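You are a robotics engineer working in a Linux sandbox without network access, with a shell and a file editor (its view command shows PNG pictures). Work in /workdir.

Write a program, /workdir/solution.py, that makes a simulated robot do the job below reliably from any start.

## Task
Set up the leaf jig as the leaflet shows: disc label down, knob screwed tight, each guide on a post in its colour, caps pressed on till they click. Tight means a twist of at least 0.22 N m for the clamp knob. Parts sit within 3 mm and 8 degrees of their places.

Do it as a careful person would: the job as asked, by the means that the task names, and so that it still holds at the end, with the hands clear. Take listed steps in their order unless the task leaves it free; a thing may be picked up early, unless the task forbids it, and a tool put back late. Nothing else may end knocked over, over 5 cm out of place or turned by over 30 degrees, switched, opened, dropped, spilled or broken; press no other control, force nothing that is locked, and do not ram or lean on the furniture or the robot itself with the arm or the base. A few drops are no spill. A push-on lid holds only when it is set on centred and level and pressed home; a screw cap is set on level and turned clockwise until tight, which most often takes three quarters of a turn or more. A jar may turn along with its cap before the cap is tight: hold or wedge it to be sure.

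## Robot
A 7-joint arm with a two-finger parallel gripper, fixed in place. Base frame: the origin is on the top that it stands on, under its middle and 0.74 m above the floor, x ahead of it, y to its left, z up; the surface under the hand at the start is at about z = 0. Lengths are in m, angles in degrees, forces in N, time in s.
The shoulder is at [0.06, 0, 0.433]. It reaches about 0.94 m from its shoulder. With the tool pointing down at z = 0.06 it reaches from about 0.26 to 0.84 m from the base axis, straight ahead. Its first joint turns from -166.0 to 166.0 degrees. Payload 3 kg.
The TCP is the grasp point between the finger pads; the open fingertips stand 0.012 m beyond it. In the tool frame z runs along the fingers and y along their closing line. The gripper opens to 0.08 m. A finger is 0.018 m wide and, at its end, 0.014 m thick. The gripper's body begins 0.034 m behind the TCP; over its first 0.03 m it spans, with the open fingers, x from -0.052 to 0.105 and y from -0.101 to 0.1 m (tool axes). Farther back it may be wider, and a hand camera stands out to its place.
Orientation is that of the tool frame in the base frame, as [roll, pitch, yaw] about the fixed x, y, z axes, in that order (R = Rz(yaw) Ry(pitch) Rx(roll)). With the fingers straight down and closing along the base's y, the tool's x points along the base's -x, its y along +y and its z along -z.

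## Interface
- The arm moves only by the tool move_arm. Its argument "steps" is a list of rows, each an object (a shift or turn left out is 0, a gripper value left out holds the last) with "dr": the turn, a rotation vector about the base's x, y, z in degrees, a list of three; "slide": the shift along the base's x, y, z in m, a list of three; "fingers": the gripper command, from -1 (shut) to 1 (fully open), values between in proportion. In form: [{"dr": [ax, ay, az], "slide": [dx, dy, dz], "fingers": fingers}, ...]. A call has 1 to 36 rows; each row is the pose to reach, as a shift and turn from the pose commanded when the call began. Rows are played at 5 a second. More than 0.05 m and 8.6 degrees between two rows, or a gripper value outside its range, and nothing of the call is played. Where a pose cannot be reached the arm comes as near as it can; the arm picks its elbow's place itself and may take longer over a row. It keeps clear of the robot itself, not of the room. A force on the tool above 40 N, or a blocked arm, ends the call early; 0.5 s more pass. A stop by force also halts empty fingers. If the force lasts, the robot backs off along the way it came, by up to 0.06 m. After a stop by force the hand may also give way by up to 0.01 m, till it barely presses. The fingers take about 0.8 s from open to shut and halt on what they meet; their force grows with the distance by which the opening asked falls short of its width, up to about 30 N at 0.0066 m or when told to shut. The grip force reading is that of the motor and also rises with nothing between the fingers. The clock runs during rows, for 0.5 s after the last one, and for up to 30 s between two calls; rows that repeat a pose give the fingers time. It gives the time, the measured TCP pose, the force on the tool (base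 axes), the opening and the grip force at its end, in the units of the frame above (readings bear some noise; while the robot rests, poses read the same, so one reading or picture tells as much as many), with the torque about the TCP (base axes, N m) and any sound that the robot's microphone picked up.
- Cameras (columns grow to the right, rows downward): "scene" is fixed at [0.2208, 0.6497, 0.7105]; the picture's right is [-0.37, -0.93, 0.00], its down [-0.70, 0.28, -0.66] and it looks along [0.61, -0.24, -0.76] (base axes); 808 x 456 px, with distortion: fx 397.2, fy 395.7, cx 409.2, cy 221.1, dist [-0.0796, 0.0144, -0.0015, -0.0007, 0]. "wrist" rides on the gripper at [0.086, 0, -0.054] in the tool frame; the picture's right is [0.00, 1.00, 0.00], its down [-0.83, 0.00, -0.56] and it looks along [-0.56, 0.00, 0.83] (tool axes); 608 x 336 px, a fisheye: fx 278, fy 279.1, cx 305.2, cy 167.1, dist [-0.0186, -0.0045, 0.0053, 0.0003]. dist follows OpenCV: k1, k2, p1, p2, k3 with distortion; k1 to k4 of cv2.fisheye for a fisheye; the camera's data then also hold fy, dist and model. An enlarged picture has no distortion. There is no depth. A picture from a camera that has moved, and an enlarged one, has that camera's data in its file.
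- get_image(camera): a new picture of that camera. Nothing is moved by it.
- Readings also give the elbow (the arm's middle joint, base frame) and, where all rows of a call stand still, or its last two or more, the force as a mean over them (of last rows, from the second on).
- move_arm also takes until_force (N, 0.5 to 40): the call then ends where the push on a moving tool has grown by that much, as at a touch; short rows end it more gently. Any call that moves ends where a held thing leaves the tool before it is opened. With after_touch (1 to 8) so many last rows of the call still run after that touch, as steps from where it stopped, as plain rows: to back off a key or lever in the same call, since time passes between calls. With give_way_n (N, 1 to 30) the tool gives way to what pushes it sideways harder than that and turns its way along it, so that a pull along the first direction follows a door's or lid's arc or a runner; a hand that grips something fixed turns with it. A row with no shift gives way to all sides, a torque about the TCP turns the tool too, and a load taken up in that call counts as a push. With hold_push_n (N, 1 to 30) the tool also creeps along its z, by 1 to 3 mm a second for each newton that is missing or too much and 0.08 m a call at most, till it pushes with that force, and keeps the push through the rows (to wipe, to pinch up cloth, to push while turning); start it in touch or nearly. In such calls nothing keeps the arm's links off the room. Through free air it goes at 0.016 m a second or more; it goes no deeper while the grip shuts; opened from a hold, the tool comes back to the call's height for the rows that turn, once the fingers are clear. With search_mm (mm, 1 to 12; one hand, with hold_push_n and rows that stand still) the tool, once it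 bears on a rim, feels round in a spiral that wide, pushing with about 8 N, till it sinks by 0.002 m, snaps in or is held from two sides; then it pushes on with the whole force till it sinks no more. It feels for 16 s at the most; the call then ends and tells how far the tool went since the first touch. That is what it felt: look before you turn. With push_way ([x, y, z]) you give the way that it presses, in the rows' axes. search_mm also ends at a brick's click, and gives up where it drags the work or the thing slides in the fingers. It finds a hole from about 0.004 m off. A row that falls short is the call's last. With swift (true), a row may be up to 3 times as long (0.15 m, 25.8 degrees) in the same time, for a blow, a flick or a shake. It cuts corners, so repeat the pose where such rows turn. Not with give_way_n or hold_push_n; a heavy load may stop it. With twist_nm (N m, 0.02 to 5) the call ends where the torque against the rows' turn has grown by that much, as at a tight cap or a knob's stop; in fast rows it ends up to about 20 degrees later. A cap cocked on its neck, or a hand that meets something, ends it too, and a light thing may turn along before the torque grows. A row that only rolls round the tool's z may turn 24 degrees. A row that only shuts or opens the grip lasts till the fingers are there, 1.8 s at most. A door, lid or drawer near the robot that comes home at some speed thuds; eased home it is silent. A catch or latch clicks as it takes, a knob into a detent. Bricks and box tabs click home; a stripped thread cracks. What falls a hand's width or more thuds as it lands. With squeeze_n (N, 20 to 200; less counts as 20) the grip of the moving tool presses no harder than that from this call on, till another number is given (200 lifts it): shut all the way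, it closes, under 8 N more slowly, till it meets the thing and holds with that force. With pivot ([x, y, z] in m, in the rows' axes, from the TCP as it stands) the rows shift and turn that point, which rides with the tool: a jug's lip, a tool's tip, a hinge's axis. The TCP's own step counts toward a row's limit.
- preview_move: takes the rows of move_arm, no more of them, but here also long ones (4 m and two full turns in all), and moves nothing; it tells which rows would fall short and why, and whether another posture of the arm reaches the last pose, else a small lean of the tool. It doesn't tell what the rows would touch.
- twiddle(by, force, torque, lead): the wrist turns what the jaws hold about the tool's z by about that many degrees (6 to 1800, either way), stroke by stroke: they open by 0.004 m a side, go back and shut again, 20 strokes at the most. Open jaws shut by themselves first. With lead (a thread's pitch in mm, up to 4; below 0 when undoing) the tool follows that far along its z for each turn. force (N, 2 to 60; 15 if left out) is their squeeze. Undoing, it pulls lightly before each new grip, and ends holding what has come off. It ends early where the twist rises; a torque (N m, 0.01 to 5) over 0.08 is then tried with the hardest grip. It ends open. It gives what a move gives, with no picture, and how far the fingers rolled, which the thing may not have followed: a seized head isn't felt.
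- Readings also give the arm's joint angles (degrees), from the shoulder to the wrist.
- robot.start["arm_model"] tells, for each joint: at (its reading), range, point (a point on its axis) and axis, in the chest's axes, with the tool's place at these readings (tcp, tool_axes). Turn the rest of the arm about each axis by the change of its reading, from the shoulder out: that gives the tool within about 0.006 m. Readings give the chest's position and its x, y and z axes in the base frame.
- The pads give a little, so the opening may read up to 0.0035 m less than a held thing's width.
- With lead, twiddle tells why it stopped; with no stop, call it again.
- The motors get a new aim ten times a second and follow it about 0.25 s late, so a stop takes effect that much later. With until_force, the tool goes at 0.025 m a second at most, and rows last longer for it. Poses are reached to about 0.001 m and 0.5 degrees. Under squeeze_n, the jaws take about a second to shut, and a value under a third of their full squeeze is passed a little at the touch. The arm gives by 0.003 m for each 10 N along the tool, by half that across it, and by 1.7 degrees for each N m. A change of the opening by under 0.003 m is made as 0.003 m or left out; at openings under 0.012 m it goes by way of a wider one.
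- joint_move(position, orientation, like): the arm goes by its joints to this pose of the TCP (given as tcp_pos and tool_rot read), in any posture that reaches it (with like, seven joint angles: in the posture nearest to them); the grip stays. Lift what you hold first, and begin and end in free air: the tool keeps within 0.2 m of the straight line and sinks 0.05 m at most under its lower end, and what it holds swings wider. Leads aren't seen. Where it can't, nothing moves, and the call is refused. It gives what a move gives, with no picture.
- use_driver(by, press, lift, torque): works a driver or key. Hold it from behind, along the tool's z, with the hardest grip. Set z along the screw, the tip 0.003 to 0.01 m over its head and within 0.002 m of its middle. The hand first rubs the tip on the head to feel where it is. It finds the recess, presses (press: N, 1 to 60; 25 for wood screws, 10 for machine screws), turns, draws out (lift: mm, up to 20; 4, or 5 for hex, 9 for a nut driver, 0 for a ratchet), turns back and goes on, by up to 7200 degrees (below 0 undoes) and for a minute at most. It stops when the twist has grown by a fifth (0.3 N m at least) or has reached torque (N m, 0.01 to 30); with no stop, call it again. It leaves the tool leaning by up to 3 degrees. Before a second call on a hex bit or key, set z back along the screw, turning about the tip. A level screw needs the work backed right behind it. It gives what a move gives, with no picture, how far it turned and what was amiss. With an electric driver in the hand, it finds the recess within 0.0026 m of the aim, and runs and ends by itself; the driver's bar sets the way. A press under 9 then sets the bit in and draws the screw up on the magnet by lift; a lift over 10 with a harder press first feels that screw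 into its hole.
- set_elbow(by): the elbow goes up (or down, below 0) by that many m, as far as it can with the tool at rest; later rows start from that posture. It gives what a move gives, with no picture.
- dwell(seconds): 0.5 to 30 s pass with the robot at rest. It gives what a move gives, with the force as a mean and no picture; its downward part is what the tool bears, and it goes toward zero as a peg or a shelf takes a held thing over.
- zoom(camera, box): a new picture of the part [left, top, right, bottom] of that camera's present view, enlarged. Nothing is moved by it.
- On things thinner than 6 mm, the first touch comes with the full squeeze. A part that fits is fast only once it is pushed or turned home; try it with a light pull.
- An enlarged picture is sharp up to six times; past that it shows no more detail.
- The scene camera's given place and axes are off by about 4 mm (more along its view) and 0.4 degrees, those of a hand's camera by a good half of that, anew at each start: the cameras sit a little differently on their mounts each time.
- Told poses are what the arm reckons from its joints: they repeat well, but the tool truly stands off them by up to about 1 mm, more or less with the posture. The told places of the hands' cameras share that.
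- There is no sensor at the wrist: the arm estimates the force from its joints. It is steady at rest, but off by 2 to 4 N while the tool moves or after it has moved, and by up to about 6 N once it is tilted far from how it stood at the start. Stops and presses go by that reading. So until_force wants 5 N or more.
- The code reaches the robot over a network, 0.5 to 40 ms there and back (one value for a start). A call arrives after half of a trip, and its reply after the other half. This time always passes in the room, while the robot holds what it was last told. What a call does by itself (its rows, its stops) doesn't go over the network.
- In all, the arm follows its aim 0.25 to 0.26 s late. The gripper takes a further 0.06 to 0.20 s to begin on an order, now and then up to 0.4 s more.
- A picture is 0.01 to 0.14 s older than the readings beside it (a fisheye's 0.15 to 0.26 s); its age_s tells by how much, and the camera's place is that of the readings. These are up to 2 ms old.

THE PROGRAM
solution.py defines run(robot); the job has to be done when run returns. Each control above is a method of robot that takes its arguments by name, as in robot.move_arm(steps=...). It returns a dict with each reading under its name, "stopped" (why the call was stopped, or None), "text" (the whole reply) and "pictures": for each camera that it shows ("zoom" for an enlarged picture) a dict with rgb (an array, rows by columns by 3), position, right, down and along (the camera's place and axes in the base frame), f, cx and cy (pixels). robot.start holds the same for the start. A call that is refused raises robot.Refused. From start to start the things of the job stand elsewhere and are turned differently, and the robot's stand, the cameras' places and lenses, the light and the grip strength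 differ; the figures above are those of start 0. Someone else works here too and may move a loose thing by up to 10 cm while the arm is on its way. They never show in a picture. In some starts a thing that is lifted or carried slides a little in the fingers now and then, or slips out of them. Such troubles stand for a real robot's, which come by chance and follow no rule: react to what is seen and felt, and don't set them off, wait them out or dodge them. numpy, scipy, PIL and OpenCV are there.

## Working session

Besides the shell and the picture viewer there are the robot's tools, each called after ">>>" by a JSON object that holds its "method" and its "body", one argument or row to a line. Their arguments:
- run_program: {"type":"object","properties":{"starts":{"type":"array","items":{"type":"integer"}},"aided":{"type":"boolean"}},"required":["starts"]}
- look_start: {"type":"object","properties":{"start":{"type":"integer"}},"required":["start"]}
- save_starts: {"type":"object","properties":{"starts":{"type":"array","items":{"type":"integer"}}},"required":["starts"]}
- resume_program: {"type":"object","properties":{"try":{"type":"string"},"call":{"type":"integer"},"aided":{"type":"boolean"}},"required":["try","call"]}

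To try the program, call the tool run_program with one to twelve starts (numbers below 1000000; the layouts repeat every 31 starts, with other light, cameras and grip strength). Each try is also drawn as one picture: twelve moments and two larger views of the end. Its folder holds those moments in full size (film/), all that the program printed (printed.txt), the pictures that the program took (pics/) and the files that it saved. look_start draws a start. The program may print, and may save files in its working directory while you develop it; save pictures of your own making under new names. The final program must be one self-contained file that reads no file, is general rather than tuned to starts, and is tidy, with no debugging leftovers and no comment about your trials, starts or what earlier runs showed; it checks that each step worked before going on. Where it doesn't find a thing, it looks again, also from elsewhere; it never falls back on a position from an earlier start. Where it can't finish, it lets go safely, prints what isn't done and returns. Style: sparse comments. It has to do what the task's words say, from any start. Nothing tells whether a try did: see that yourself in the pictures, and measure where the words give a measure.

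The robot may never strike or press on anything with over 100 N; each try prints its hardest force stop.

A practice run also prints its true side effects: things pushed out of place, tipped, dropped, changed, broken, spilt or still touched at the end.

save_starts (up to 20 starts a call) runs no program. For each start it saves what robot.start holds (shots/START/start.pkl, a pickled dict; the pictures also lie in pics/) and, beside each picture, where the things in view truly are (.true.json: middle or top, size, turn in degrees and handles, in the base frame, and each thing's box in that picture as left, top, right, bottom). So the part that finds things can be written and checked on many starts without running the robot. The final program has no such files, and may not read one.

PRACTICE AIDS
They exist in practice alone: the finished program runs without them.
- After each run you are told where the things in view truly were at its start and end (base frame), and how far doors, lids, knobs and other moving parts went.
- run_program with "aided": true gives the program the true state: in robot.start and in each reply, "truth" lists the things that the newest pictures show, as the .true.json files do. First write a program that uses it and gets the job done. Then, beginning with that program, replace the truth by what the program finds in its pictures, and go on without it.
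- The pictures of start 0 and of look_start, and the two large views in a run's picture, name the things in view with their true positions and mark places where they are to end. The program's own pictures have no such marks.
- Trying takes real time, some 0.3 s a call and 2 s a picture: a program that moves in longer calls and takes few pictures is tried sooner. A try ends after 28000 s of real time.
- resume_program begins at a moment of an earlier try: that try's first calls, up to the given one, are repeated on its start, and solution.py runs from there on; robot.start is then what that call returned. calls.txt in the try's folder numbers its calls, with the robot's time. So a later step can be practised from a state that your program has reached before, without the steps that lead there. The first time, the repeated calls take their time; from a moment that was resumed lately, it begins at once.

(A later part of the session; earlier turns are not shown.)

```bash
cd /workdir; ls; ls runs src dev; cat runs/008_start18/printed.txt; cat src/10_base.py
```

```text
dev
pics
runs
shots
solution.py
src
start0
dev:
arm0.py
cal7.npy
cal7b.npy
e1.py
e2.py
e3.py
e4.py
geo.py
lib0.py
m1.py
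m2.py
m3.py
m4.py
mk.sh
mk0.sh
mont.py
util.py

runs:
003_start1
004_start1
005_start14
006_start7
007_start18
008_start18

src:
10_base.py
20_chain.py
start 34.8 [0.1869, 0.4202, 0.1763]  F [1.8, 0.1, -2.0] T [-0.04, -0.13, 0.04] w 0.0796 0.0 q [  90   22    2  140  -79   62 -110]  {'taken': ''}
want [ 33.08  -4.28  -0.   171.57  -0.01  12.71  10.59]
jump 38.3 [0.321, 0.1696, 0.191] err [ 0.  -0.4  0. ] [ 0.17 -0.15  0.1 ] F [-0.9, 1.6, 1.2] T [-0.44, -0.02, 0.01] w 0.0796 0.1 q [ 31  -4   2 172   1  12  10]  
grip 39.5 [0.3209, 0.1697, 0.1909]  F [-0.9, 2.1, 0.9] T [-0.47, -0.01, 0.0] w 0.0547 0.0 q [ 32  -4   2 172   1  12  10]  {'mean force': [-1.1, 2.02, 0.99]}
line 40.8 [0.321, 0.1695, 0.0707] err [ 0.  -0.5 -0.3] [ 0.02  0.22 -0.  ] F [-0.1, 0.2, 0.6] T [-0.1, 0.04, 0.15] w 0.0547 0.1 q [ 33  29   0 164  -2 -12  12]  
line 41.7 [0.3209, 0.1707, 0.0711] err [-0.1  0.7  0.1] [ 0.02 -0.32 -0.  ] F [0.6, 0.1, 0.9] T [-0.06, 0.03, 0.11] w 0.0547 0.1 q [ 34  29  -1 164  -1 -13  12]  
line 42.6 [0.321, 0.1696, 0.0711] err [ 0.  -0.4  0.1] [ 0.02  0.22 -0.  ] F [0.1, 0.7, 0.0] T [-0.15, 0.12, 0.08] w 0.0547 0.2 q [ 33  29   0 164  -2 -12  12]  
line 43.5 [0.3209, 0.1707, 0.071] err [-0.1  0.7 -0. ] [ 0.02  0.22 -0.  ] F [0.6, -0.2, -0.8] T [-0.02, 0.13, 0.08] w 0.0547 0.0 q [ 33  29   0 163  -2 -12  12]  
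line 44.5 [0.321, 0.1699, 0.0711] err [ 0.  -0.1  0.1] [ 0.02 -0.32 -0.  ] F [0.6, 1.2, -1.3] T [-0.2, 0.19, 0.08] w 0.0547 0.0 q [ 34  29  -1 164  -1 -13  12]  
line 45.4 [0.321, 0.1701, 0.0711] err [0.  0.1 0.1] [0.02 0.22 0.1 ] F [0.7, 0.1, -0.3] T [-0.01, 0.14, 0.16] w 0.0547 0.0 q [ 33  29   0 164  -2 -12  12]  
zero 46.1 [0.3211, 0.1699, 0.0711] err [ 0.1 -0.1  0.1] [ 0.02  0.22 -0.  ] F [0.4, 0.0, -0.4] T [-0.01, 0.11, 0.16] w 0.0547 0.0 q [ 33  29   0 164  -2 -12  12]  {'mean force': [0.49, 0.03, -0.27]}
zero 46.9 [0.3211, 0.1699, 0.0711] err [ 0.1 -0.1  0.1] [ 0.02  0.22 -0.  ] F [0.6, 0.1, -0.1] T [0.0, 0.12, 0.16] w 0.0547 0.0 q [ 33  29   0 164  -2 -12  12]  {'mean force': [0.52, 0.01, -0.28]}
zero 47.6 [0.3211, 0.1699, 0.0711] err [ 0.1 -0.1  0.1] [ 0.02  0.22 -0.  ] F [0.6, -0.2, -0.4] T [0.02, 0.12, 0.16] w 0.0547 0.0 q [ 33  29   0 164  -2 -12  12]  {'mean force': [0.47, 0.06, -0.27]}
small 48.3 [0.3211, 0.1699, 0.0711] err [ 0.1 -0.1  0.1] [ 0.02  0.22 -0.  ] F [0.4, 0.0, -0.2] T [0.0, 0.11, 0.16] w 0.0547 0.1 q [ 33  29   0 164  -2 -12  12]  
small 49.0 [0.3211, 0.1699, 0.0697] err [ 0.1 -0.1 -1.3] [ 0.02  0.22 -0.  ] F [0.2, 0.6, 0.3] T [-0.1, 0.07, 0.23] w 0.0547 0.1 q [ 33  29   0 163  -2 -12  12]  
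small 49.7 [0.3212, 0.1699, 0.0698] err [ 0.2 -0.1 -1.2] [ 0.02  0.22 -0.  ] F [0.0, 0.6, 0.0] T [-0.1, 0.05, 0.24] w 0.0547 0.1 q [ 33  29   0 163  -2 -12  12]  
line 51.1 [0.3212, 0.1703, 0.0407] err [ 0.2  0.3 -0.3] [-0.02 -0.22 -0.  ] F [0.3, -1.1, -0.1] T [0.02, 0.08, 0.27] w 0.0547 0.0 q [ 34  36  -1 160  -1 -17  12]  
grip 52.4 [0.3214, 0.1696, 0.0411]  F [-0.1, 0.5, 0.5] T [-0.16, 0.02, 0.22] w 0.0346 22.7 q [ 34  36  -1 160  -1 -17  12]  {'mean force': [-0.09, -0.54, 0.11]}
line 54.1 [0.3206, 0.1695, 0.1404] err [-0.8 -0.1 -0.7] [-0.13  0.05 -0.  ] F [-0.7, -0.7, -2.0] T [-0.14, -0.12, 0.14] w 0.0346 21.7 q [ 34  10  -1 170  -1   0  11]  
line 56.3 [0.2658, 0.4204, 0.1469] err [0.4 0.8 0.6] [-0.04  0.09  0.  ] F [0.4, -0.1, -1.4] T [-0.06, -0.31, 0.02] w 0.0346 22.0 q [ 64  21   0 142   0  16  42]  
line 57.4 [0.2652, 0.4189, 0.0912] err [-0.2 -0.7 -0.1] [-0.04  0.09  0.  ] F [0.3, 0.9, 0.4] T [-0.14, 0.05, 0.14] w 0.0346 22.1 q [ 64  31   0 140   0  10  42]  
line 60.2 [0.2656, 0.4204, 0.0741] err [0.2 0.8 7.8] [0.05 0.13 0.  ] F [-0.5, 1.3, 2.2] T [-0.22, -0.07, 0.01] w 0.0346 21.8 q [ 64  34   0 138   0   8  42] stopped in row 11: the force on the tool changed by as much as was asked; the commanded pose now lies on the row's line, as far along as the tool got {'stopped in row 11': "the force on the tool changed by as much as was asked; the commanded pose now lies on the row's line, as far along as the tool got"}
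[{'name': 'clamp knob', 'centre': [0.265, 0.42, 0.06], 'size': [0.035, 0.035, 0.033], 'yaw': 0.0, 'tilt': 0, 'foot_top_z': [0.043, 0.076]}, {'name': 'jig knob board', 'centre': [0.275, 0.205, 0.006], 'size': [0.21, 0.18, 0.012], 'yaw': -90.0, 'tilt': 0, 'foot_top_z': [0.0, 0.012]}]
twiddle 111.6 [0.2642, 0.4196, 0.0729]  F [-0.4, 2.0, 0.9] T [-0.23, -0.09, 0.08] w 0.0536 0.1 q [ 66  34  -1 138   3   8  41]  {'mean force': [-0.66, 2.08, 0.89], 'fingers rolled': 720.0, 'strokes': 6}
[{'name': 'clamp knob', 'centre': [0.265, 0.42, 0.058], 'size': [0.035, 0.035, 0.033], 'yaw': -2.0, 'tilt': 0, 'foot_top_z': [0.041, 0.074]}] [{'name': 'leaf jig base', 'centre': [0.265, 0.42, 0.029], 'size': [0.15, 0.15, 0.059], 'yaw': -90.0, 'tilt': 0, 'foot_top_z': [0.0, 0.059]}]
twiddle 163.1 [0.2639, 0.4196, 0.0711]  F [0.3, -1.9, 1.0] T [0.04, 0.01, 0.06] w 0.0536 0.0 q [ 68  34  -2 138   5   8  40]  {'mean force': [0.11, -1.56, 0.59], 'fingers rolled': 720.0, 'strokes': 6}
[{'name': 'clamp knob', 'centre': [0.265, 0.42, 0.056], 'size': [0.035, 0.035, 0.033], 'yaw': -3.0, 'tilt': 0, 'foot_top_z': [0.039, 0.072]}] [{'name': 'leaf jig base', 'centre': [0.265, 0.42, 0.029], 'size': [0.15, 0.15, 0.059], 'yaw': -90.0, 'tilt': 0, 'foot_top_z': [0.0, 0.059]}]
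twiddle 223.8 [0.2643, 0.4202, 0.0704]  F [0.7, 1.9, 0.4] T [-0.32, 0.04, 0.04] w 0.0533 0.0 q [ 57  35   4 137 -18   9   2] the twist at the wrist rose to the torque asked for {'mean force': [0.29, 1.9, 0.44], 'fingers rolled': 682.0, 'strokes': 7}
[{'name': 'clamp knob', 'centre': [0.265, 0.42, 0.054], 'size': [0.035, 0.035, 0.033], 'yaw': -3.0, 'tilt': 0, 'foot_top_z': [0.037, 0.07]}] [{'name': 'leaf jig base', 'centre': [0.265, 0.42, 0.029], 'size': [0.15, 0.15, 0.059], 'yaw': -90.0, 'tilt': 0, 'foot_top_z': [0.0, 0.059]}]
t: 223.8
tcp_pos: [0.2643, 0.4202, 0.0704]
tool_rot: [-179.5, -0.4, -103.6]
ft_force: [0.7, 1.9, 0.4]
mean force: [0.29, 1.9, 0.44]
wrist_torque: [-0.32, 0.04, 0.04]
width: 0.0533
gripper_force: 0.0
joint angles: [57.3, 34.6, 3.7, 137.3, -18.1, 8.8, 1.8]
elbow: [0.1891, 0.211, 0.6459]
chest position: [-0.0002, -0.0001, 0.4332]
chest axes: [[1.0, 0.0, 0.0], [0.0, 1.0, 0.0], [0.0, 0.0, 1.0]]
fingers rolled: 682.0
strokes: 7
stopped: the twist at the wrist rose to the torque asked for
"""Assembles the leaf jig: disc, clamp knob, four arc guides, four post caps."""
from collections import namedtuple

import cv2
import numpy as np
from scipy import ndimage
from scipy.spatial import ConvexHull
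from scipy.spatial.transform import Rotation

MM = 1e-3
X, Y, Z = np.eye(3)


class Trouble(Exception):
    """A step went wrong in a way that another look and another try may mend."""


def vec(*values):
    return np.array(values, float)


def norm(v):
    return np.linalg.norm(v, axis=-1)


def unit(v):
    return np.asarray(v, float) / np.maximum(norm(v), 1e-12)[..., None]


def flat(v):
    return v * vec(1, 1, 0)


def turn(axis, degrees):
    return Rotation.from_rotvec(unit(axis) * degrees, degrees=True).as_matrix()


def heading(v):
    return np.degrees(np.arctan2(v[1], v[0]))


def towards(degrees):
    return turn(Z, degrees) @ X


def angle(a, b):
    return np.degrees(np.arccos(np.clip(unit(a) @ unit(b), -1, 1)))


def swing(a, b):
    """The shortest rotation that takes direction a to direction b."""
    axis = np.cross(a, b)
    if norm(axis) < 1e-9:
        axis = np.cross(a, X if abs(unit(a)[0]) < 0.9 else Y)
    return turn(axis, angle(a, b))


def tool_down(yaw, lean=0.0):
    """Fingers down with the camera's side towards yaw; a positive lean swings the hand that way over the fingers."""
    return turn(Z, yaw) @ turn(X, 180) @ turn(Y, -lean)


class Pose(namedtuple("Pose", "p R")):
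    def __matmul__(self, other):
        if isinstance(other, Pose):
            return Pose(self.p + self.R @ other.p, self.R @ other.R)
        return self.p + other @ self.R.T

    @property
    def inverse(self):
        return Pose(-self.R.T @ self.p, self.R.T)

    def shifted(self, by):
        return Pose(self.p + by, self.R)

    def turned(self, R, about):
        return Pose(about + R @ (self.p - about), R @ self.R)

    def turn_to(self, other):
        return Rotation.from_matrix(other.R @ self.R.T).as_rotvec(degrees=True)
```

```bash
cd /workdir; cat src/20_chain.py; cat dev/arm0.py; cat dev/mk0.sh; cat dev/e4.py
```

```text
# ---------------------------------------------------------------- the robot's own body

def grid(xs, ys, zs):
    return np.array(np.meshgrid(xs, ys, zs)).reshape(3, -1).T * MM


def box_distance(points, low, high):
    return norm(np.maximum(0, np.maximum(low - points, points - high)))


HAND_POINTS = np.vstack([
    grid([-20, 20], np.linspace(-94, 94, 9), [-34]),
    grid([-20, 20], [-101, 101], [-41, -70, -100]),
    grid([0], [107], [-85, -120]),
    grid([-52], [-16, 16], [-45, -82]),
    grid([-44, 44], [-25, 25], [-108, -150]),
    grid([10, 55], [-92], [-112, -140]),
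    grid([94], [-14, 14], [-48]), grid([108], [-14, 14], [-68]), grid([74], [-14, 14], [-62]),
])
STAND = vec(-0.21, -0.135, 0.0), vec(0.152, 0.222, 0.1)
MAST = vec(-0.17, 0.17, 0.0)


def finger_points(width):
    half = width / 2 / MM
    one = np.vstack([grid([-5, 5], [half, half + 7, half + 14], [12]),
                     grid([-9, 9], [half, half + 7, half + 14.5], [8.5, -5]),
                     grid([-10, 10], [half + 26], [-22])])
    return np.vstack([one, one * vec(1, -1, 1)])


class Chain:
    """Kinematics of the arm, for many postures at once. Joint angles are in degrees."""

    def __init__(self, start):
        model = start["arm_model"]
        chest = Pose(vec(*start["chest position"]), np.array(start["chest axes"]).T)
        self.at = np.array(model["at"])
        self.low, self.high = np.array(model["range"]).T
        self.points = chest @ np.array(model["point"])
        self.axes = unit(np.array(model["axis"]) @ chest.R.T)
        self.tool = chest @ Pose(vec(*model["tcp"]), Rotation.from_matrix(np.array(model["tool_axes"]).T).as_matrix())
        self.shoulder = self.points[0]

    def forward(self, q):
        q = np.atleast_2d(q)
        R, t = np.tile(np.eye(3), (len(q), 1, 1)), np.zeros((len(q), 3))
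        points, axes = np.empty((2, len(q), 7, 3))
        for j in range(7):
            axes[:, j], points[:, j] = R @ self.axes[j], R @ self.points[j] + t
            S = Rotation.from_rotvec(axes[:, j] * (q[:, j] - self.at[j])[:, None], degrees=True).as_matrix()
            R, t = S @ R, np.einsum("nij,nj->ni", S, t - points[:, j]) + points[:, j]
        return R @ self.tool.p + t, R @ self.tool.R, points, axes

    def descend(self, q, p, R, rounds, settle=0.0):
        """Damped Newton steps to the tool poses p, R. Gives the postures and whether each got there."""
        q = q.copy()
        for k in range(rounds + 1):
            at, axes_now, points, axes = self.forward(q)
            error = np.hstack([p - at, 0.2 * Rotation.from_matrix(R @ axes_now.transpose(0, 2, 1)).as_rotvec()])
            if k == rounds:
                return q, norm(error) < 0.5 * MM
            J = np.concatenate([np.cross(axes, at[:, None] - points), 0.2 * axes], axis=2)
            J[(q <= self.low + 1) | (q >= self.high - 1)] *= 0.1
            damping = 1e-5 + 0.05 * norm(error) ** 2
            inverse = J @ np.linalg.inv(J.transpose(0, 2, 1) @ J + damping[:, None, None] * np.eye(6))
            drift = -self.awkwardness(q)[1] * settle * (k < rounds - 6)
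            step = np.einsum("nij,nj->ni", inverse, error - np.einsum("nij,ni->nj", J, drift)) + drift
            step = np.degrees(step)
            q = np.clip(q + step / np.maximum(1, np.abs(step).max(1) / 25)[:, None], self.low + 1, self.high - 1)

    def awkwardness(self, q):
        """A cost for a swung elbow, a twisted forearm and joints near their stops, and its gradient."""
        weights = vec(0, 0, 1, 0, 0.25, 0, 0)
        over = np.radians(np.maximum(0, q - self.high + 25) + np.minimum(0, q - self.low - 25))
        a = np.radians(q)
        return (weights * a ** 2 + 6 * over ** 2).sum(-1), 2 * weights * a + 12 * over

    def spheres(self, q):
        """Centres and radii of balls that cover the forearm and the wrist."""
        p, R, points, axes = self.forward(q)
        elbow, wrist, head, side = points[:, 3], points[:, 5], p - 0.21 * R[:, :, 2], axes[:, 5]
        back = -axes[:, 4] * np.sign(self.axes[4] @ (self.points[5] - self.points[3]))
        centres = [elbow, wrist + 0.3 * back, wrist + 0.2 * back + 0.03 * side, wrist + 0.1 * back + 0.07 * side,
                   wrist + 0.07 * side, wrist, head, head + 0.06 * R[:, :, 2]]
        return np.stack(centres, 1), vec(0.09, 0.07, 0.06, 0.045, 0.06, 0.055, 0.055, 0.046)

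    def clearance(self, q):
        """The least gap from the arm to the table, and from arm and hand to the robot's stand, column and mast."""
        p, R, points, _ = self.forward(q)
        centres, radii = self.spheres(q)
        body = np.concatenate([centres, p[:, None] + HAND_POINTS @ R.transpose(0, 2, 1)], axis=1)
        reach = np.concatenate([radii, np.zeros(len(HAND_POINTS))])
        column = box_distance(body, flat(self.shoulder), self.shoulder) - 0.075
        gaps = np.minimum.reduce([column, box_distance(body, *STAND), norm(flat(body - MAST)) - 0.06]) - reach
        return np.minimum(gaps.min(1), (centres[:, :, 2] - radii).min(1) - 0.03)

    def solve(self, poses):
        """The best posture for each tool pose and its cost, which is infinite where there is none."""
        p, R = np.array([t.p for t in poses]), np.array([t.R for t in poses])
        away = p - 0.2 * R[:, :, 2] - self.shoulder
        bearing = np.degrees(np.arctan2(away[:, 1], away[:, 0]))
        starts = [(0, 0, 35), (-25, 70, 50), (25, -70, 50), (0, 140, 50), (0, -140, 50)]
        q = np.array([[b + swing_by, 35, -swing_by, 110, twist, bend, 0] for swing_by, twist, bend in starts
                      for b in bearing])
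        p, R = np.tile(p, (len(starts), 1)), np.tile(R, (len(starts), 1, 1))
        _, now, _, axes = self.forward(q)
        roll = np.arctan2((np.cross(now[:, :, 0], R[:, :, 0]) * axes[:, 6]).sum(1), (now[:, :, 0] * R[:, :, 0]).sum(1))
        middle = (self.low[6] + self.high[6]) / 2
        q[:, 6] = (np.degrees(roll) - middle + 180) % 360 - 180 + middle
        q, reached = self.descend(np.clip(q, self.low + 5, self.high - 5), p, R, 36, 0.1)
        gap = self.clearance(q)
        cost = self.awkwardness(q)[0] + np.maximum(0, 1 - gap / 0.04) ** 2 + np.maximum(0, 50 - q[:, 3]) ** 2 / 400
        cost = np.where(reached & (gap > 0.006), cost, np.inf).reshape(len(starts), -1)
        return q.reshape(len(starts), -1, 7)[cost.argmin(0), np.arange(len(poses))], cost.min(0)

import time
np.set_printoptions(suppress=True,precision=2,linewidth=150)
class Arm:
    def __init__(s,robot):
        s.robot=robot; s.chain=Chain(robot.start); s.note(robot.start,'start')
    def note(s,r,tag,target=None):
        s.reply=r; s.pose=Pose(vec(*r['tcp_pos']),Rotation.from_euler('xyz',r['tool_rot'],degrees=True).as_matrix()); s.q=vec(*r['joint angles']); s.width=r['width']
        extra={k:v for k,v in r.items() if k not in ('stopped','text','t','tcp_pos','tool_rot','ft_force','wrist_torque','width','gripper_force','joint angles','elbow',"joints allow a turn about the tool's z of",'chest position','chest axes','truth','pictures','arm_model')}
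        e='' if target is None else f'err {(s.pose.p-target.p)/MM} {target.turn_to(s.pose)}'
        print(tag,r['t'],r['tcp_pos'],e,'F',r['ft_force'],'T',r['wrist_torque'],'w',r['width'],r['gripper_force'],'q',s.q.round().astype(int),r['stopped'] or '',extra or '')
        return r
    def line(s,t,step=.04,ang=8,hold=1,fingers=None,**kw):
        while True:
            d=t.p-s.pose.p; rv=s.pose.turn_to(t); n=int(max(1,np.ceil(norm(d)/step),np.ceil(norm(rv)/ang)))
            rows=[dict(slide=(d*i/n).tolist(),dr=(rv*i/n).tolist()) for i in list(range(1,n+1))+[n]*hold]
            if fingers is not None: rows[0]['fingers']=fingers/.04-1
            r=s.note(s.robot.move_arm(steps=rows[:36],**kw),'line',t)
            if len(rows)<=36 or r['stopped']: return r
    def by(s,d,**kw): return s.line(s.pose.shifted(d),**kw)
    def jump(s,t,q=None):
        if q is None: q=s.chain.solve([t])[0][0]
        print('want',q)
        return s.note(s.robot.joint_move(position=t.p.tolist(),orientation=Rotation.from_matrix(t.R).as_euler('xyz',degrees=True).tolist(),like=q.tolist()),'jump',t)
    def grip(s,w,n=1,**kw): return s.note(s.robot.move_arm(steps=[dict(fingers=w/.04-1)]*n,**kw),'grip')
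    def shot(s,P,half,cam='scene'):
        c=s.robot.start['pictures']['scene'] if cam=='scene' else s.robot.get_image(camera='wrist')['pictures']['wrist']
        u,v=project(c,P)[0]; h=half*c['f']/norm(P-c['position']); H,W=c['rgb'].shape[:2]; h=min(h,H/2-1); u=np.clip(u,h,W-h); v=np.clip(v,h,H-h)
        return s.robot.zoom(camera=cam,box=[int(u-h),int(v-h),int(u+h),int(v+h)])
def truth(r,name): return [t for t in r['truth'] if name in t['name']]
def project(c,P):
    P=np.atleast_2d(P)-c['position']
    x,y,z=P@c['right'],P@c['down'],P@c['along']
    a,b=x/z,y/z
    m=c.get('model')
    if m=='fisheye':
        r=np.hypot(x,y); th=np.arctan2(r,z); k=c['dist']
        td=th*(1+k[0]*th**2+k[1]*th**4+k[2]*th**6+k[3]*th**8); a,b=x/np.maximum(r,1e-12)*td,y/np.maximum(r,1e-12)*td
    elif m=='radial':
        k1,k2,p1,p2,k3=c['dist']; r2=a*a+b*b; g=1+k1*r2+k2*r2**2+k3*r2**3
        a,b=a*g+2*p1*a*b+p2*(r2+2*a*a),b*g+p1*(r2+2*b*b)+2*p2*a*b
    return np.column_stack([c['cx']+c['f']*a,c['cy']+c.get('fy',c['f'])*b])
#!/bin/bash
cat /workdir/src/10_base.py /workdir/src/20_chain.py /workdir/dev/arm0.py "$@" > /workdir/solution.py
def run(robot):
    a=Arm(robot); K=vec(.321,.17,.012); J=vec(.265,.42,0)
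    g=Pose(K+.029*Z,tool_down(180+22.5))
    a.jump(g.shifted(.15*Z))
    a.grip(.055)
    a.line(g.shifted(.03*Z))
    for i in range(5): a.line(g.shifted(.03*Z))
    for i in range(3): a.note(robot.move_arm(steps=[dict(slide=[0,0,0])]),'zero',g.shifted(.03*Z))
    for i in range(3): a.note(robot.move_arm(steps=[dict(slide=[0,0,-.0005])]),'small',g.shifted(.03*Z))
    a.line(g,step=.01)
    a.grip(0)
    held=a.pose.inverse@Pose(K,np.eye(3))
    a.by(.1*Z,step=.02)
    a.shot(a.pose.p,.03,'wrist')
    t=Pose(J+.0372*Z,np.eye(3))@held.inverse
    a.line(t.shifted(.08*Z)); a.line(t.shifted(.025*Z)); a.shot(a.pose.p-.015*Z,.04,'wrist')
    a.line(t,step=.002,until_force=6); a.shot(a.pose.p-.015*Z,.04,'wrist')
    print(truth(robot.get_image(camera='wrist'),'knob'))
    for i in range(4):
        r=a.note(robot.twiddle(by=720,lead=1,torque=.3),'twiddle')
        r=robot.get_image(camera='wrist'); print(truth(r,'clamp'),truth(r,'base'))
        if 'tight' in a.reply['text'] or 'twist' in a.reply['text']: break
    print(a.reply['text'])
```

```bash
cd /workdir; cat dev/geo.py; cat dev/util.py; cat dev/mont.py; cat dev/e3.py
```

```text
import numpy as np, cv2
from scipy.spatial import ConvexHull
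from scipy.optimize import least_squares
from util import *
MM=1e-3
class Solid:
    def __init__(s,pts,paint):
        s.pts=np.asarray(pts,float); s.paint=paint
        h=ConvexHull(s.pts); eq=h.equations
        e=[(t[(k+1)%3],t[(k+2)%3],i,j) for i,(t,nb) in enumerate(zip(h.simplices,h.neighbors)) for k,j in enumerate(nb) if j>i and eq[i,:3]@eq[j,:3]<.99999]
        s.e=np.array(e); s.fa=eq[s.e[:,2]]; s.fb=eq[s.e[:,3]]; s.planes=np.unique(eq.round(7),axis=0)
    def hit(s,o,d):
        den=d@s.planes[:,:3].T; num=-(s.planes[:,:3]@o+s.planes[:,3])
        t=num/np.where(np.abs(den)<1e-12,1e-12,den)
        tin=np.where(den<0,t,-np.inf).max(1); tout=np.where(den>=0,t,np.inf).min(1)
        return np.where((tin<tout)&(tin>0),tin,np.inf)
def lathe(prof,n=32,ph=0):
    a=(np.arange(n)+ph)*2*np.pi/n
    return np.array([[r*np.cos(t),r*np.sin(t),z] for r,z in prof for t in a])*MM
def prism(poly,z0,z1): return np.array([[x,y,z] for z in (z0,z1) for x,y in poly])*MM
def box(x0,x1,y0,y1,z0,z1): return prism([(x0,y0),(x1,y0),(x1,y1),(x0,y1)],z0,z1)
def outline(solids,eye,gap):
    out=[]
    for k,s in enumerate(solids):
        if not s.paint: continue
        e4=np.append(eye,1); m=(s.fa@e4>0)!=(s.fb@e4>0)
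        for (i,j,_,_),n in zip(s.e[m],(s.fa+s.fb)[m,:3]):
            L=np.linalg.norm(s.pts[j]-s.pts[i]); c=max(1,int(L/gap))
            for f in (np.arange(c)+.5)/c:
                X=s.pts[i]*(1-f)+s.pts[j]*f; o=unit(np.cross(s.pts[j]-s.pts[i],X-eye)); o*=np.sign(o@n)
                out.append((k,i,j,f,*X,*o))
    out=np.array(out); X=out[:,4:7]; o=out[:,7:10]; k=out[:,0].astype(int)
    paints=np.array([s.paint for s in solids]+['-'])
    def first(P):
        t=np.array([s.hit(eye,P-eye) for s in solids]); return np.where(np.isfinite(t.min(0)),t.argmin(0),-1)
    ok=(first(X-o*3e-4)==k)
    for g in (3e-4,1e-3):
        b=first(X+o*g); ok&=(paints[b]!=paints[k])&(paints[b]!='')
    return out[ok]
def tint(rgb,paint):
    r,g,b=np.moveaxis(rgb,-1,0); s=r+g+b+20
    if paint=='red': return (r-g)/s*2
    if paint=='blue': return (b-r)/s*2
    if paint=='black': return -np.log(s)
    if paint=='white': return np.log(s)
    if paint=='brass': return (r-b)/s*2
def search(img,uv,n,paint,reach):
    t=np.arange(-reach-2,reach+2.01,.5)
    P=(uv[:,None]+n[:,None]*t[None,:,None]).astype(np.float32); tang=np.column_stack([-n[:,1],n[:,0]]).astype(np.float32)[:,None]
    prof=sum(cv2.remap(img,*np.moveaxis(P+tang*s,-1,0),cv2.INTER_LINEAR) for s in (-1.5,0,1.5))/3
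    f=tint(prof,paint); g=f[:,:-6]-f[:,6:]
    d=np.linalg.norm(prof[:,2:-4]-prof[:,4:-2],axis=2); tt=t[3:-3]
    i=(g*(1-.5*(tt/reach)**2)).argmax(1); r=np.arange(len(i))
    w=np.where(np.abs(np.arange(len(tt))-i[:,None])<=3,d,0); j=w.argmax(1)
    w=np.where(np.abs(np.arange(len(tt))-j[:,None])<=2,d,0)**2
    H,W=img.shape[:2]
    return (w*tt).sum(1)/(w.sum(1)+1e-9),g[r,i]*((uv>reach+3).all(1)&(uv[:,0]<W-reach-3)&(uv[:,1]<H-reach-3))
def tool_of(c):
    # tool frame from the told camera axes
    Rc=np.column_stack([c['right'],c['down'],c['along']]); return Rc
def fixed(c,x):
    c=dict(c); Rc=np.column_stack([c['right'],c['down'],c['along']])
    U,_,V=np.linalg.svd(Rc); Rc=U@V
    c['position']=c['position']+Rc@x[:3]*MM; Rc=Rc@Rot.from_rotvec(x[3:6],degrees=True).as_matrix()
    c['right'],c['down'],c['along']=Rc.T; return c
def solve(build,x0,names,items,reaches,prior=None,gap=2e-3,verbose=True):
    """build(x)-> list per item of (cam, solids spec [(pts,paint)] in world)"""
    x=np.array(x0,float)
    for reach in reaches:
        obs=[]
        for c,spec in build(x):
            sol=[Solid(*s) for s in spec]; o=outline(sol,c['position'],gap)
            uv=project(c,o[:,4:7]); n=project(c,o[:,4:7]+o[:,7:]*1e-4)-uv
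            tg=np.array([sol[int(k)].pts[int(j)]-sol[int(k)].pts[int(i)] for k,i,j in o[:,:3]]); tg=project(c,o[:,4:7]+tg*.01)-uv
            m=np.column_stack([-tg[:,1],tg[:,0]]); m/=np.linalg.norm(m,axis=1)[:,None]; n=m*np.sign((m*n).sum(1))[:,None]
            pn=np.array([sol[int(k)].paint for k in o[:,0]]); off=np.zeros(len(o)); st=off.copy(); img=c['rgb'].astype(np.float32)
            for p in set(pn): off[pn==p],st[pn==p]=search(img,uv[pn==p],n[pn==p],p,reach)
            ok=st>.12; st0=np.cumsum([0]+[len(s.pts) for s in sol]); k=o[ok,0].astype(int)
            obs.append((st0[k]+o[ok,1].astype(int),st0[k]+o[ok,2].astype(int),o[ok,3:4],(uv+n*off[:,None])[ok],n[ok]))
        def res(x):
            r=[]
            for (c,spec),(i,j,f,uv,n) in zip(build(x),obs):
                P=np.vstack([s[0] for s in spec]); r.append(((project(c,P[i]*(1-f)+P[j]*f)-uv)*n).sum(1))
            return np.concatenate(r+[(x-x0)/(prior if prior is not None else 10)])
        s=least_squares(res,x,loss='cauchy',f_scale=max(.5,reach/6),diff_step=None,max_nfev=15); x=s.x
        if verbose: print(reach,len(s.fun),np.median(np.abs(s.fun)).round(2))
    print({n:round(v,2) for n,v in zip(names,x.tolist())})
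    return x,obs
def overlay(c,spec,gap=1e-3,z=1,gain=1.3):
    sol=[Solid(*s) for s in spec]; o=outline(sol,c['position'],gap); im=np.clip(cv2.resize(c['rgb'],None,fx=z,fy=z)*gain,0,255).astype(np.uint8)
    for u,v in (project(c,o[:,4:7])+.5)*z-.5: cv2.circle(im,(int(u*16),int(v*16)),10,(0,255,0),-1,cv2.LINE_AA,4)
    return im
def put(spec,p,R): return [(P@R.T+p,k) for P,k in spec]
import json, numpy as np, cv2
from lib0 import *
def load(f):
    f=f.replace('.png','')
    c=json.load(open(f+'.json'))
    for k in ('position','right','down','along'): c[k]=np.array(c[k])
    c['rgb']=cv2.imread(f+'.png')[:,:,::-1].copy()
    return c
def rectify(c,O,ex,ey,xr,yr,res,grid=.01,gain=1.):
    xs=np.arange(xr[0],xr[1],res); ys=np.arange(yr[0],yr[1],res)
    X,Y=np.meshgrid(xs,ys)
    P=O+X.reshape(-1,1)*ex+Y.reshape(-1,1)*ey
    uv=project(c,P).astype(np.float32).reshape(*X.shape,2)
    im=cv2.remap(c['rgb'],uv[...,0],uv[...,1],cv2.INTER_CUBIC)
    im=np.clip(im*float(gain),0,255).astype(np.uint8)
    if grid:
        o=im.copy()
        for g in np.arange(np.ceil(xr[0]/grid),xr[1]/grid):
            u=int(round((g*grid-xr[0])/res)); cv2.line(o,(u,0),(u,im.shape[0]),(0,255,0) if g else (255,0,0),1)
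        for g in np.arange(np.ceil(yr[0]/grid),yr[1]/grid):
            u=int(round((g*grid-yr[0])/res)); cv2.line(o,(0,u),(im.shape[1],u),(0,255,0) if g else (255,0,0),1)
        im=cv2.addWeighted(im,.75,o,.25,0)
        for g in np.arange(np.ceil(xr[0]/grid),xr[1]/grid):
            u=int(round((g*grid-xr[0])/res))
            if grid/res>30 or g%2==0: cv2.putText(im,f'{g*grid*1000:.0f}',(u+1,10),0,.35,(255,255,0))
        for g in np.arange(np.ceil(yr[0]/grid),yr[1]/grid):
            u=int(round((g*grid-yr[0])/res)); cv2.putText(im,f'{g*grid*1000:.0f}',(0,u-1),0,.35,(255,255,0))
    return im
def save(ims,f='/tmp/m0.png',cols=None):
    cols=cols or len(ims)
    h=max(i.shape[0] for i in ims); w=max(i.shape[1] for i in ims)
    m=np.zeros((h*((len(ims)+cols-1)//cols),w*cols,3),np.uint8)
    for j,i in enumerate(ims):
        if i.ndim==2: i=np.dstack([i]*3)
        m[(j//cols)*h:(j//cols)*h+i.shape[0],(j%cols)*w:(j%cols)*w+i.shape[1]]=i
    cv2.imwrite(f,m[:,:,::-1])
import sys,glob
from PIL import Image, ImageDraw
def mont(fs,cols=3,w=540,out='/tmp/m0.png'):
    ims=[Image.open(f).convert('RGB') for f in fs]
    ims=[i.resize((w,int(i.height*w/i.width)),Image.LANCZOS) for i in ims]
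    h=max(i.height for i in ims)
    m=Image.new('RGB',(w*cols,h*((len(ims)+cols-1)//cols)))
    for j,(i,f) in enumerate(zip(ims,fs)):
        ImageDraw.Draw(i).text((3,3),f.split('/')[-1],fill='yellow'); m.paste(i,((j%cols)*w,(j//cols)*h))
    m.save(out)
if __name__=='__main__':
    mont(sys.argv[3:],int(sys.argv[1]),int(sys.argv[2]))
def run(robot):
    a=Arm(robot); D=vec(.337,.635,.071); J=vec(.265,.42,0)
    g=Pose(D+.057*Z,tool_down(90))
    a.line(Pose(vec(.28,.4,.32),a.pose.R))
    a.jump(g.shifted(.12*Z))
    a.grip(.03)
    a.line(g.shifted(.03*Z)); a.line(g,step=.01); a.line(g)
    a.grip(0); a.grip(0)
    held=a.pose.inverse@Pose(D,np.eye(3))
    a.shot(D,.08)
    a.by(.04*Z,step=.008); a.by(.08*Z)
    a.shot(a.pose@held.p,.07,'wrist')
    al=30
    t=Pose(J+.049*Z+X*.0015,turn(Y,-(90-al)))@held.inverse
    a.jump(t.shifted(.10*Z))
    a.line(t.shifted(.02*Z)); a.line(t.shifted(.02*Z)); a.shot(J+.05*Z,.12); a.shot(J+.05*Z,.07,'wrist')
    a.line(t.shifted(-.002*Z),step=.002,until_force=6)
    a.shot(J+.05*Z,.12); a.shot(J+.05*Z,.04,'wrist')
    for w in (.03,.055,.08):
        a.note(robot.move_arm(steps=[dict(fingers=x/.04-1) for x in np.linspace(a.width+.004,w,5)]),'open'); a.shot(J+.05*Z,.04,'wrist')
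    a.by(-.03*X,step=.005); a.by(.1*Z); a.shot(J+.04*Z,.08)
    print(truth(robot.get_image(camera='scene'),'disc'))
```

```bash
cd /workdir; ls runs/006_start7/pics | head -130 | tr '\n' ' '; ls runs/008_start18/pics; cat runs/008_start18/calls.txt | tail -8; cat shots/7/pics/000_scene.true.json | head -c 2500
```

```text
000_scene.json 000_scene.png 000_wrist.json 000_wrist.png 003_wrist.json 003_wrist.png 004_zoom.json 004_zoom.png 009_wrist.json 009_wrist.png 010_zoom.json 010_zoom.png 011_zoom.json 011_zoom.png 012_zoom.json 012_zoom.png 017_wrist.json 017_wrist.png 018_zoom.json 018_zoom.png 019_zoom.json 019_zoom.png 020_zoom.json 020_zoom.png 025_wrist.json 025_wrist.png 026_zoom.json 026_zoom.png 030_wrist.json 030_wrist.png 031_zoom.json 031_zoom.png 036_wrist.json 036_wrist.png 037_zoom.json 037_zoom.png 042_wrist.json 042_wrist.png 043_zoom.json 043_zoom.png 048_wrist.json 048_wrist.png 049_zoom.json 049_zoom.png 053_wrist.json 053_wrist.png 054_zoom.json 054_zoom.png 059_wrist.json 059_wrist.png 060_zoom.json 060_zoom.png 065_wrist.json 065_wrist.png 066_zoom.json 066_zoom.png 071_wrist.json 071_wrist.png 072_zoom.json 072_zoom.png 077_wrist.json 077_wrist.png 078_zoom.json 078_zoom.png 083_wrist.json 083_wrist.png 084_zoom.json 084_zoom.png 088_wrist.json 088_wrist.png 089_zoom.json 089_zoom.png 094_wrist.json 094_wrist.png 095_zoom.json 095_zoom.png 100_wrist.json 100_wrist.png 101_zoom.json 101_zoom.png 106_wrist.json 106_wrist.png 107_zoom.json 107_zoom.png 112_wrist.json 112_wrist.png 113_zoom.json 113_zoom.png 114_zoom.json 114_zoom.png 042_scene.json
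042_scene.png
063_wrist.json
063_wrist.png
064_zoom.json
064_zoom.png
068_wrist.json
068_wrist.png
069_zoom.json
069_zoom.png
071_wrist.json
071_wrist.png
072_zoom.json
072_zoom.png
073_wrist.json
073_wrist.png
076_wrist.json
076_wrist.png
079_wrist.json
079_wrist.png
082_wrist.json
082_wrist.png
62 60.3 s zoom
63 60.3 s get_image
64 111.6 s twiddle
65 111.7 s get_image
66 163.1 s twiddle
67 163.1 s get_image
68 223.8 s twiddle
69 223.8 s get_image
{"time_s": 0.0, "things": [{"name": "leaf jig base", "centre": [0.265, 0.47, 0.029], "size": [0.15, 0.15, 0.059], "yaw": -90.0, "tilt": 0, "foot_top_z": [0.0, 0.059], "box": [166, 195, 212, 232]}, {"name": "recordable disc", "centre": [0.336, 0.685, 0.071], "size": [0.118, 0.118, 0.001], "yaw": 90.0, "tilt": 90, "foot_top_z": [0.012, 0.13], "box": [118, 210, 147, 235]}, {"name": "red arc guide", "centre": [0.179, 0.757, 0.017], "size": [0.062, 0.075, 0.013], "yaw": -100.0, "tilt": 18, "foot_top_z": [-0.002, 0.037], "box": [130, 253, 147, 267]}, {"name": "blue arc guide", "centre": [0.216, 0.614, 0.019], "size": [0.056, 0.075, 0.013], "yaw": 163.0, "tilt": 0, "foot_top_z": [0.012, 0.025], "box": [156, 231, 173, 241]}, {"name": "red arc guide", "centre": [0.258, 0.322, 0.019], "size": [0.062, 0.075, 0.013], "yaw": -15.0, "tilt": 0, "foot_top_z": [0.012, 0.025], "box": [210, 191, 226, 203]}, {"name": "blue arc guide", "centre": [0.233, 0.21, 0.019], "size": [0.056, 0.075, 0.013], "yaw": 178.0, "tilt": 0, "foot_top_z": [0.012, 0.025], "box": [232, 183, 245, 192]}, {"name": "black post cap", "centre": [0.288, 0.712, 0.019], "size": [0.018, 0.018, 0.014], "yaw": 93.0, "tilt": 0, "foot_top_z": [0.012, 0.027]}, {"name": "black post cap", "centre": [0.3, 0.605, 0.019], "size": [0.018, 0.018, 0.014], "yaw": -90.0, "tilt": 0, "foot_top_z":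 [0.012, 0.027]}, {"name": "black post cap", "centre": [0.396, 0.352, 0.007], "size": [0.018, 0.018, 0.014], "yaw": -154.0, "tilt": 180, "foot_top_z": [0.0, 0.015]}, {"name": "black post cap", "centre": [0.284, 0.182, 0.019], "size": [0.018, 0.018, 0.014], "yaw": -82.0, "tilt": 0, "foot_top_z": [0.012, 0.027]}, {"name": "clamp knob", "centre": [0.451, 0.2, 0.017], "size": [0.035, 0.035, 0.033], "yaw": 28.0, "tilt": 180, "foot_top_z": [0.0, 0.033], "box": [213, 164, 222, 173]}, {"name": "jig knob board", "centre": [0.278, 0.257, 0.006], "size": [0.21, 0.18, 0.012], "yaw": -92.0, "tilt": 0, "foot_top_z": [0.0, 0.012], "box": [198, 171, 252, 211]}, {"name": "leaf jig leaflet", "centre": [0.512, 0.525, 0.133], "size": [0.42, 0.193, 0.265], "yaw": -92.0, "tilt": 0, "foot_top_z": [0.0, 0.265], "box": [78, 130, 202, 231]}, {"name": "orange club t-shirt", "centre": [0.339, -0.036, 0.039], "corners": [[0.242, -0.074, 0.018], [0.413, -0.112, 0.013], [0.439, 0.005, 0.006], [0.287, 0.052, 0.014]], "top_z": 0.12, "own_corners": [[0.242, -0.051, 0.006], [0.331, -0.069, 0.006], [0.412, -0.1, 0.005], [0.303, 0.045, 0.005]], "lies_open": 0.21, "neck
```

View /workdir/start0/pics/000_scene.png

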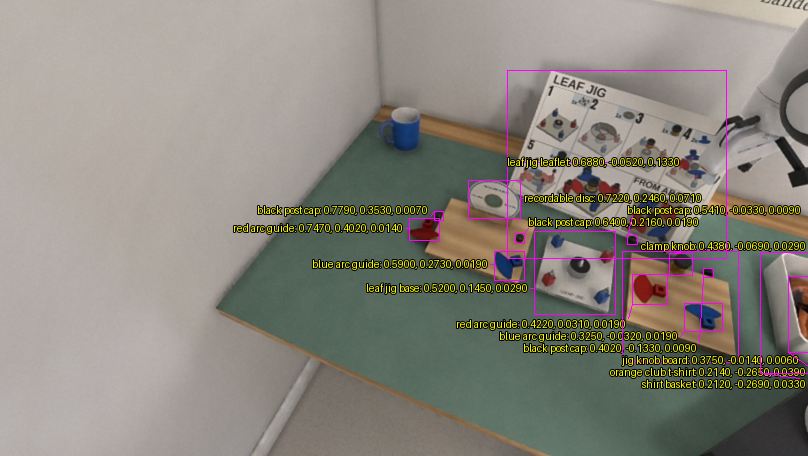

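```bash
cd /workdir; ls pics runs/003_start1/pics runs/004_start1/pics runs/005_start14/pics | grep -v json | tr '\n' ' '; python3 dev/mont.py 4 400 runs/006_start7/pics/{004,010,054,060,066,072,078,089,101,113,114,049}_zoom.png
```

```text
pics:  runs/003_start1/pics: 000_scene.png 000_wrist.png 001_zoom.png 002_zoom.png 003_zoom.png 004_zoom.png 005_zoom.png 006_zoom.png  runs/004_start1/pics: 000_scene.png 000_wrist.png  runs/005_start14/pics: 000_scene.png 000_wrist.png 003_zoom.png 004_zoom.png 007_zoom.png 008_zoom.png 010_zoom.png 013_zoom.png 018_wrist.png 019_zoom.png 020_zoom.png 021_zoom.png 022_zoom.png 023_zoom.png 
```

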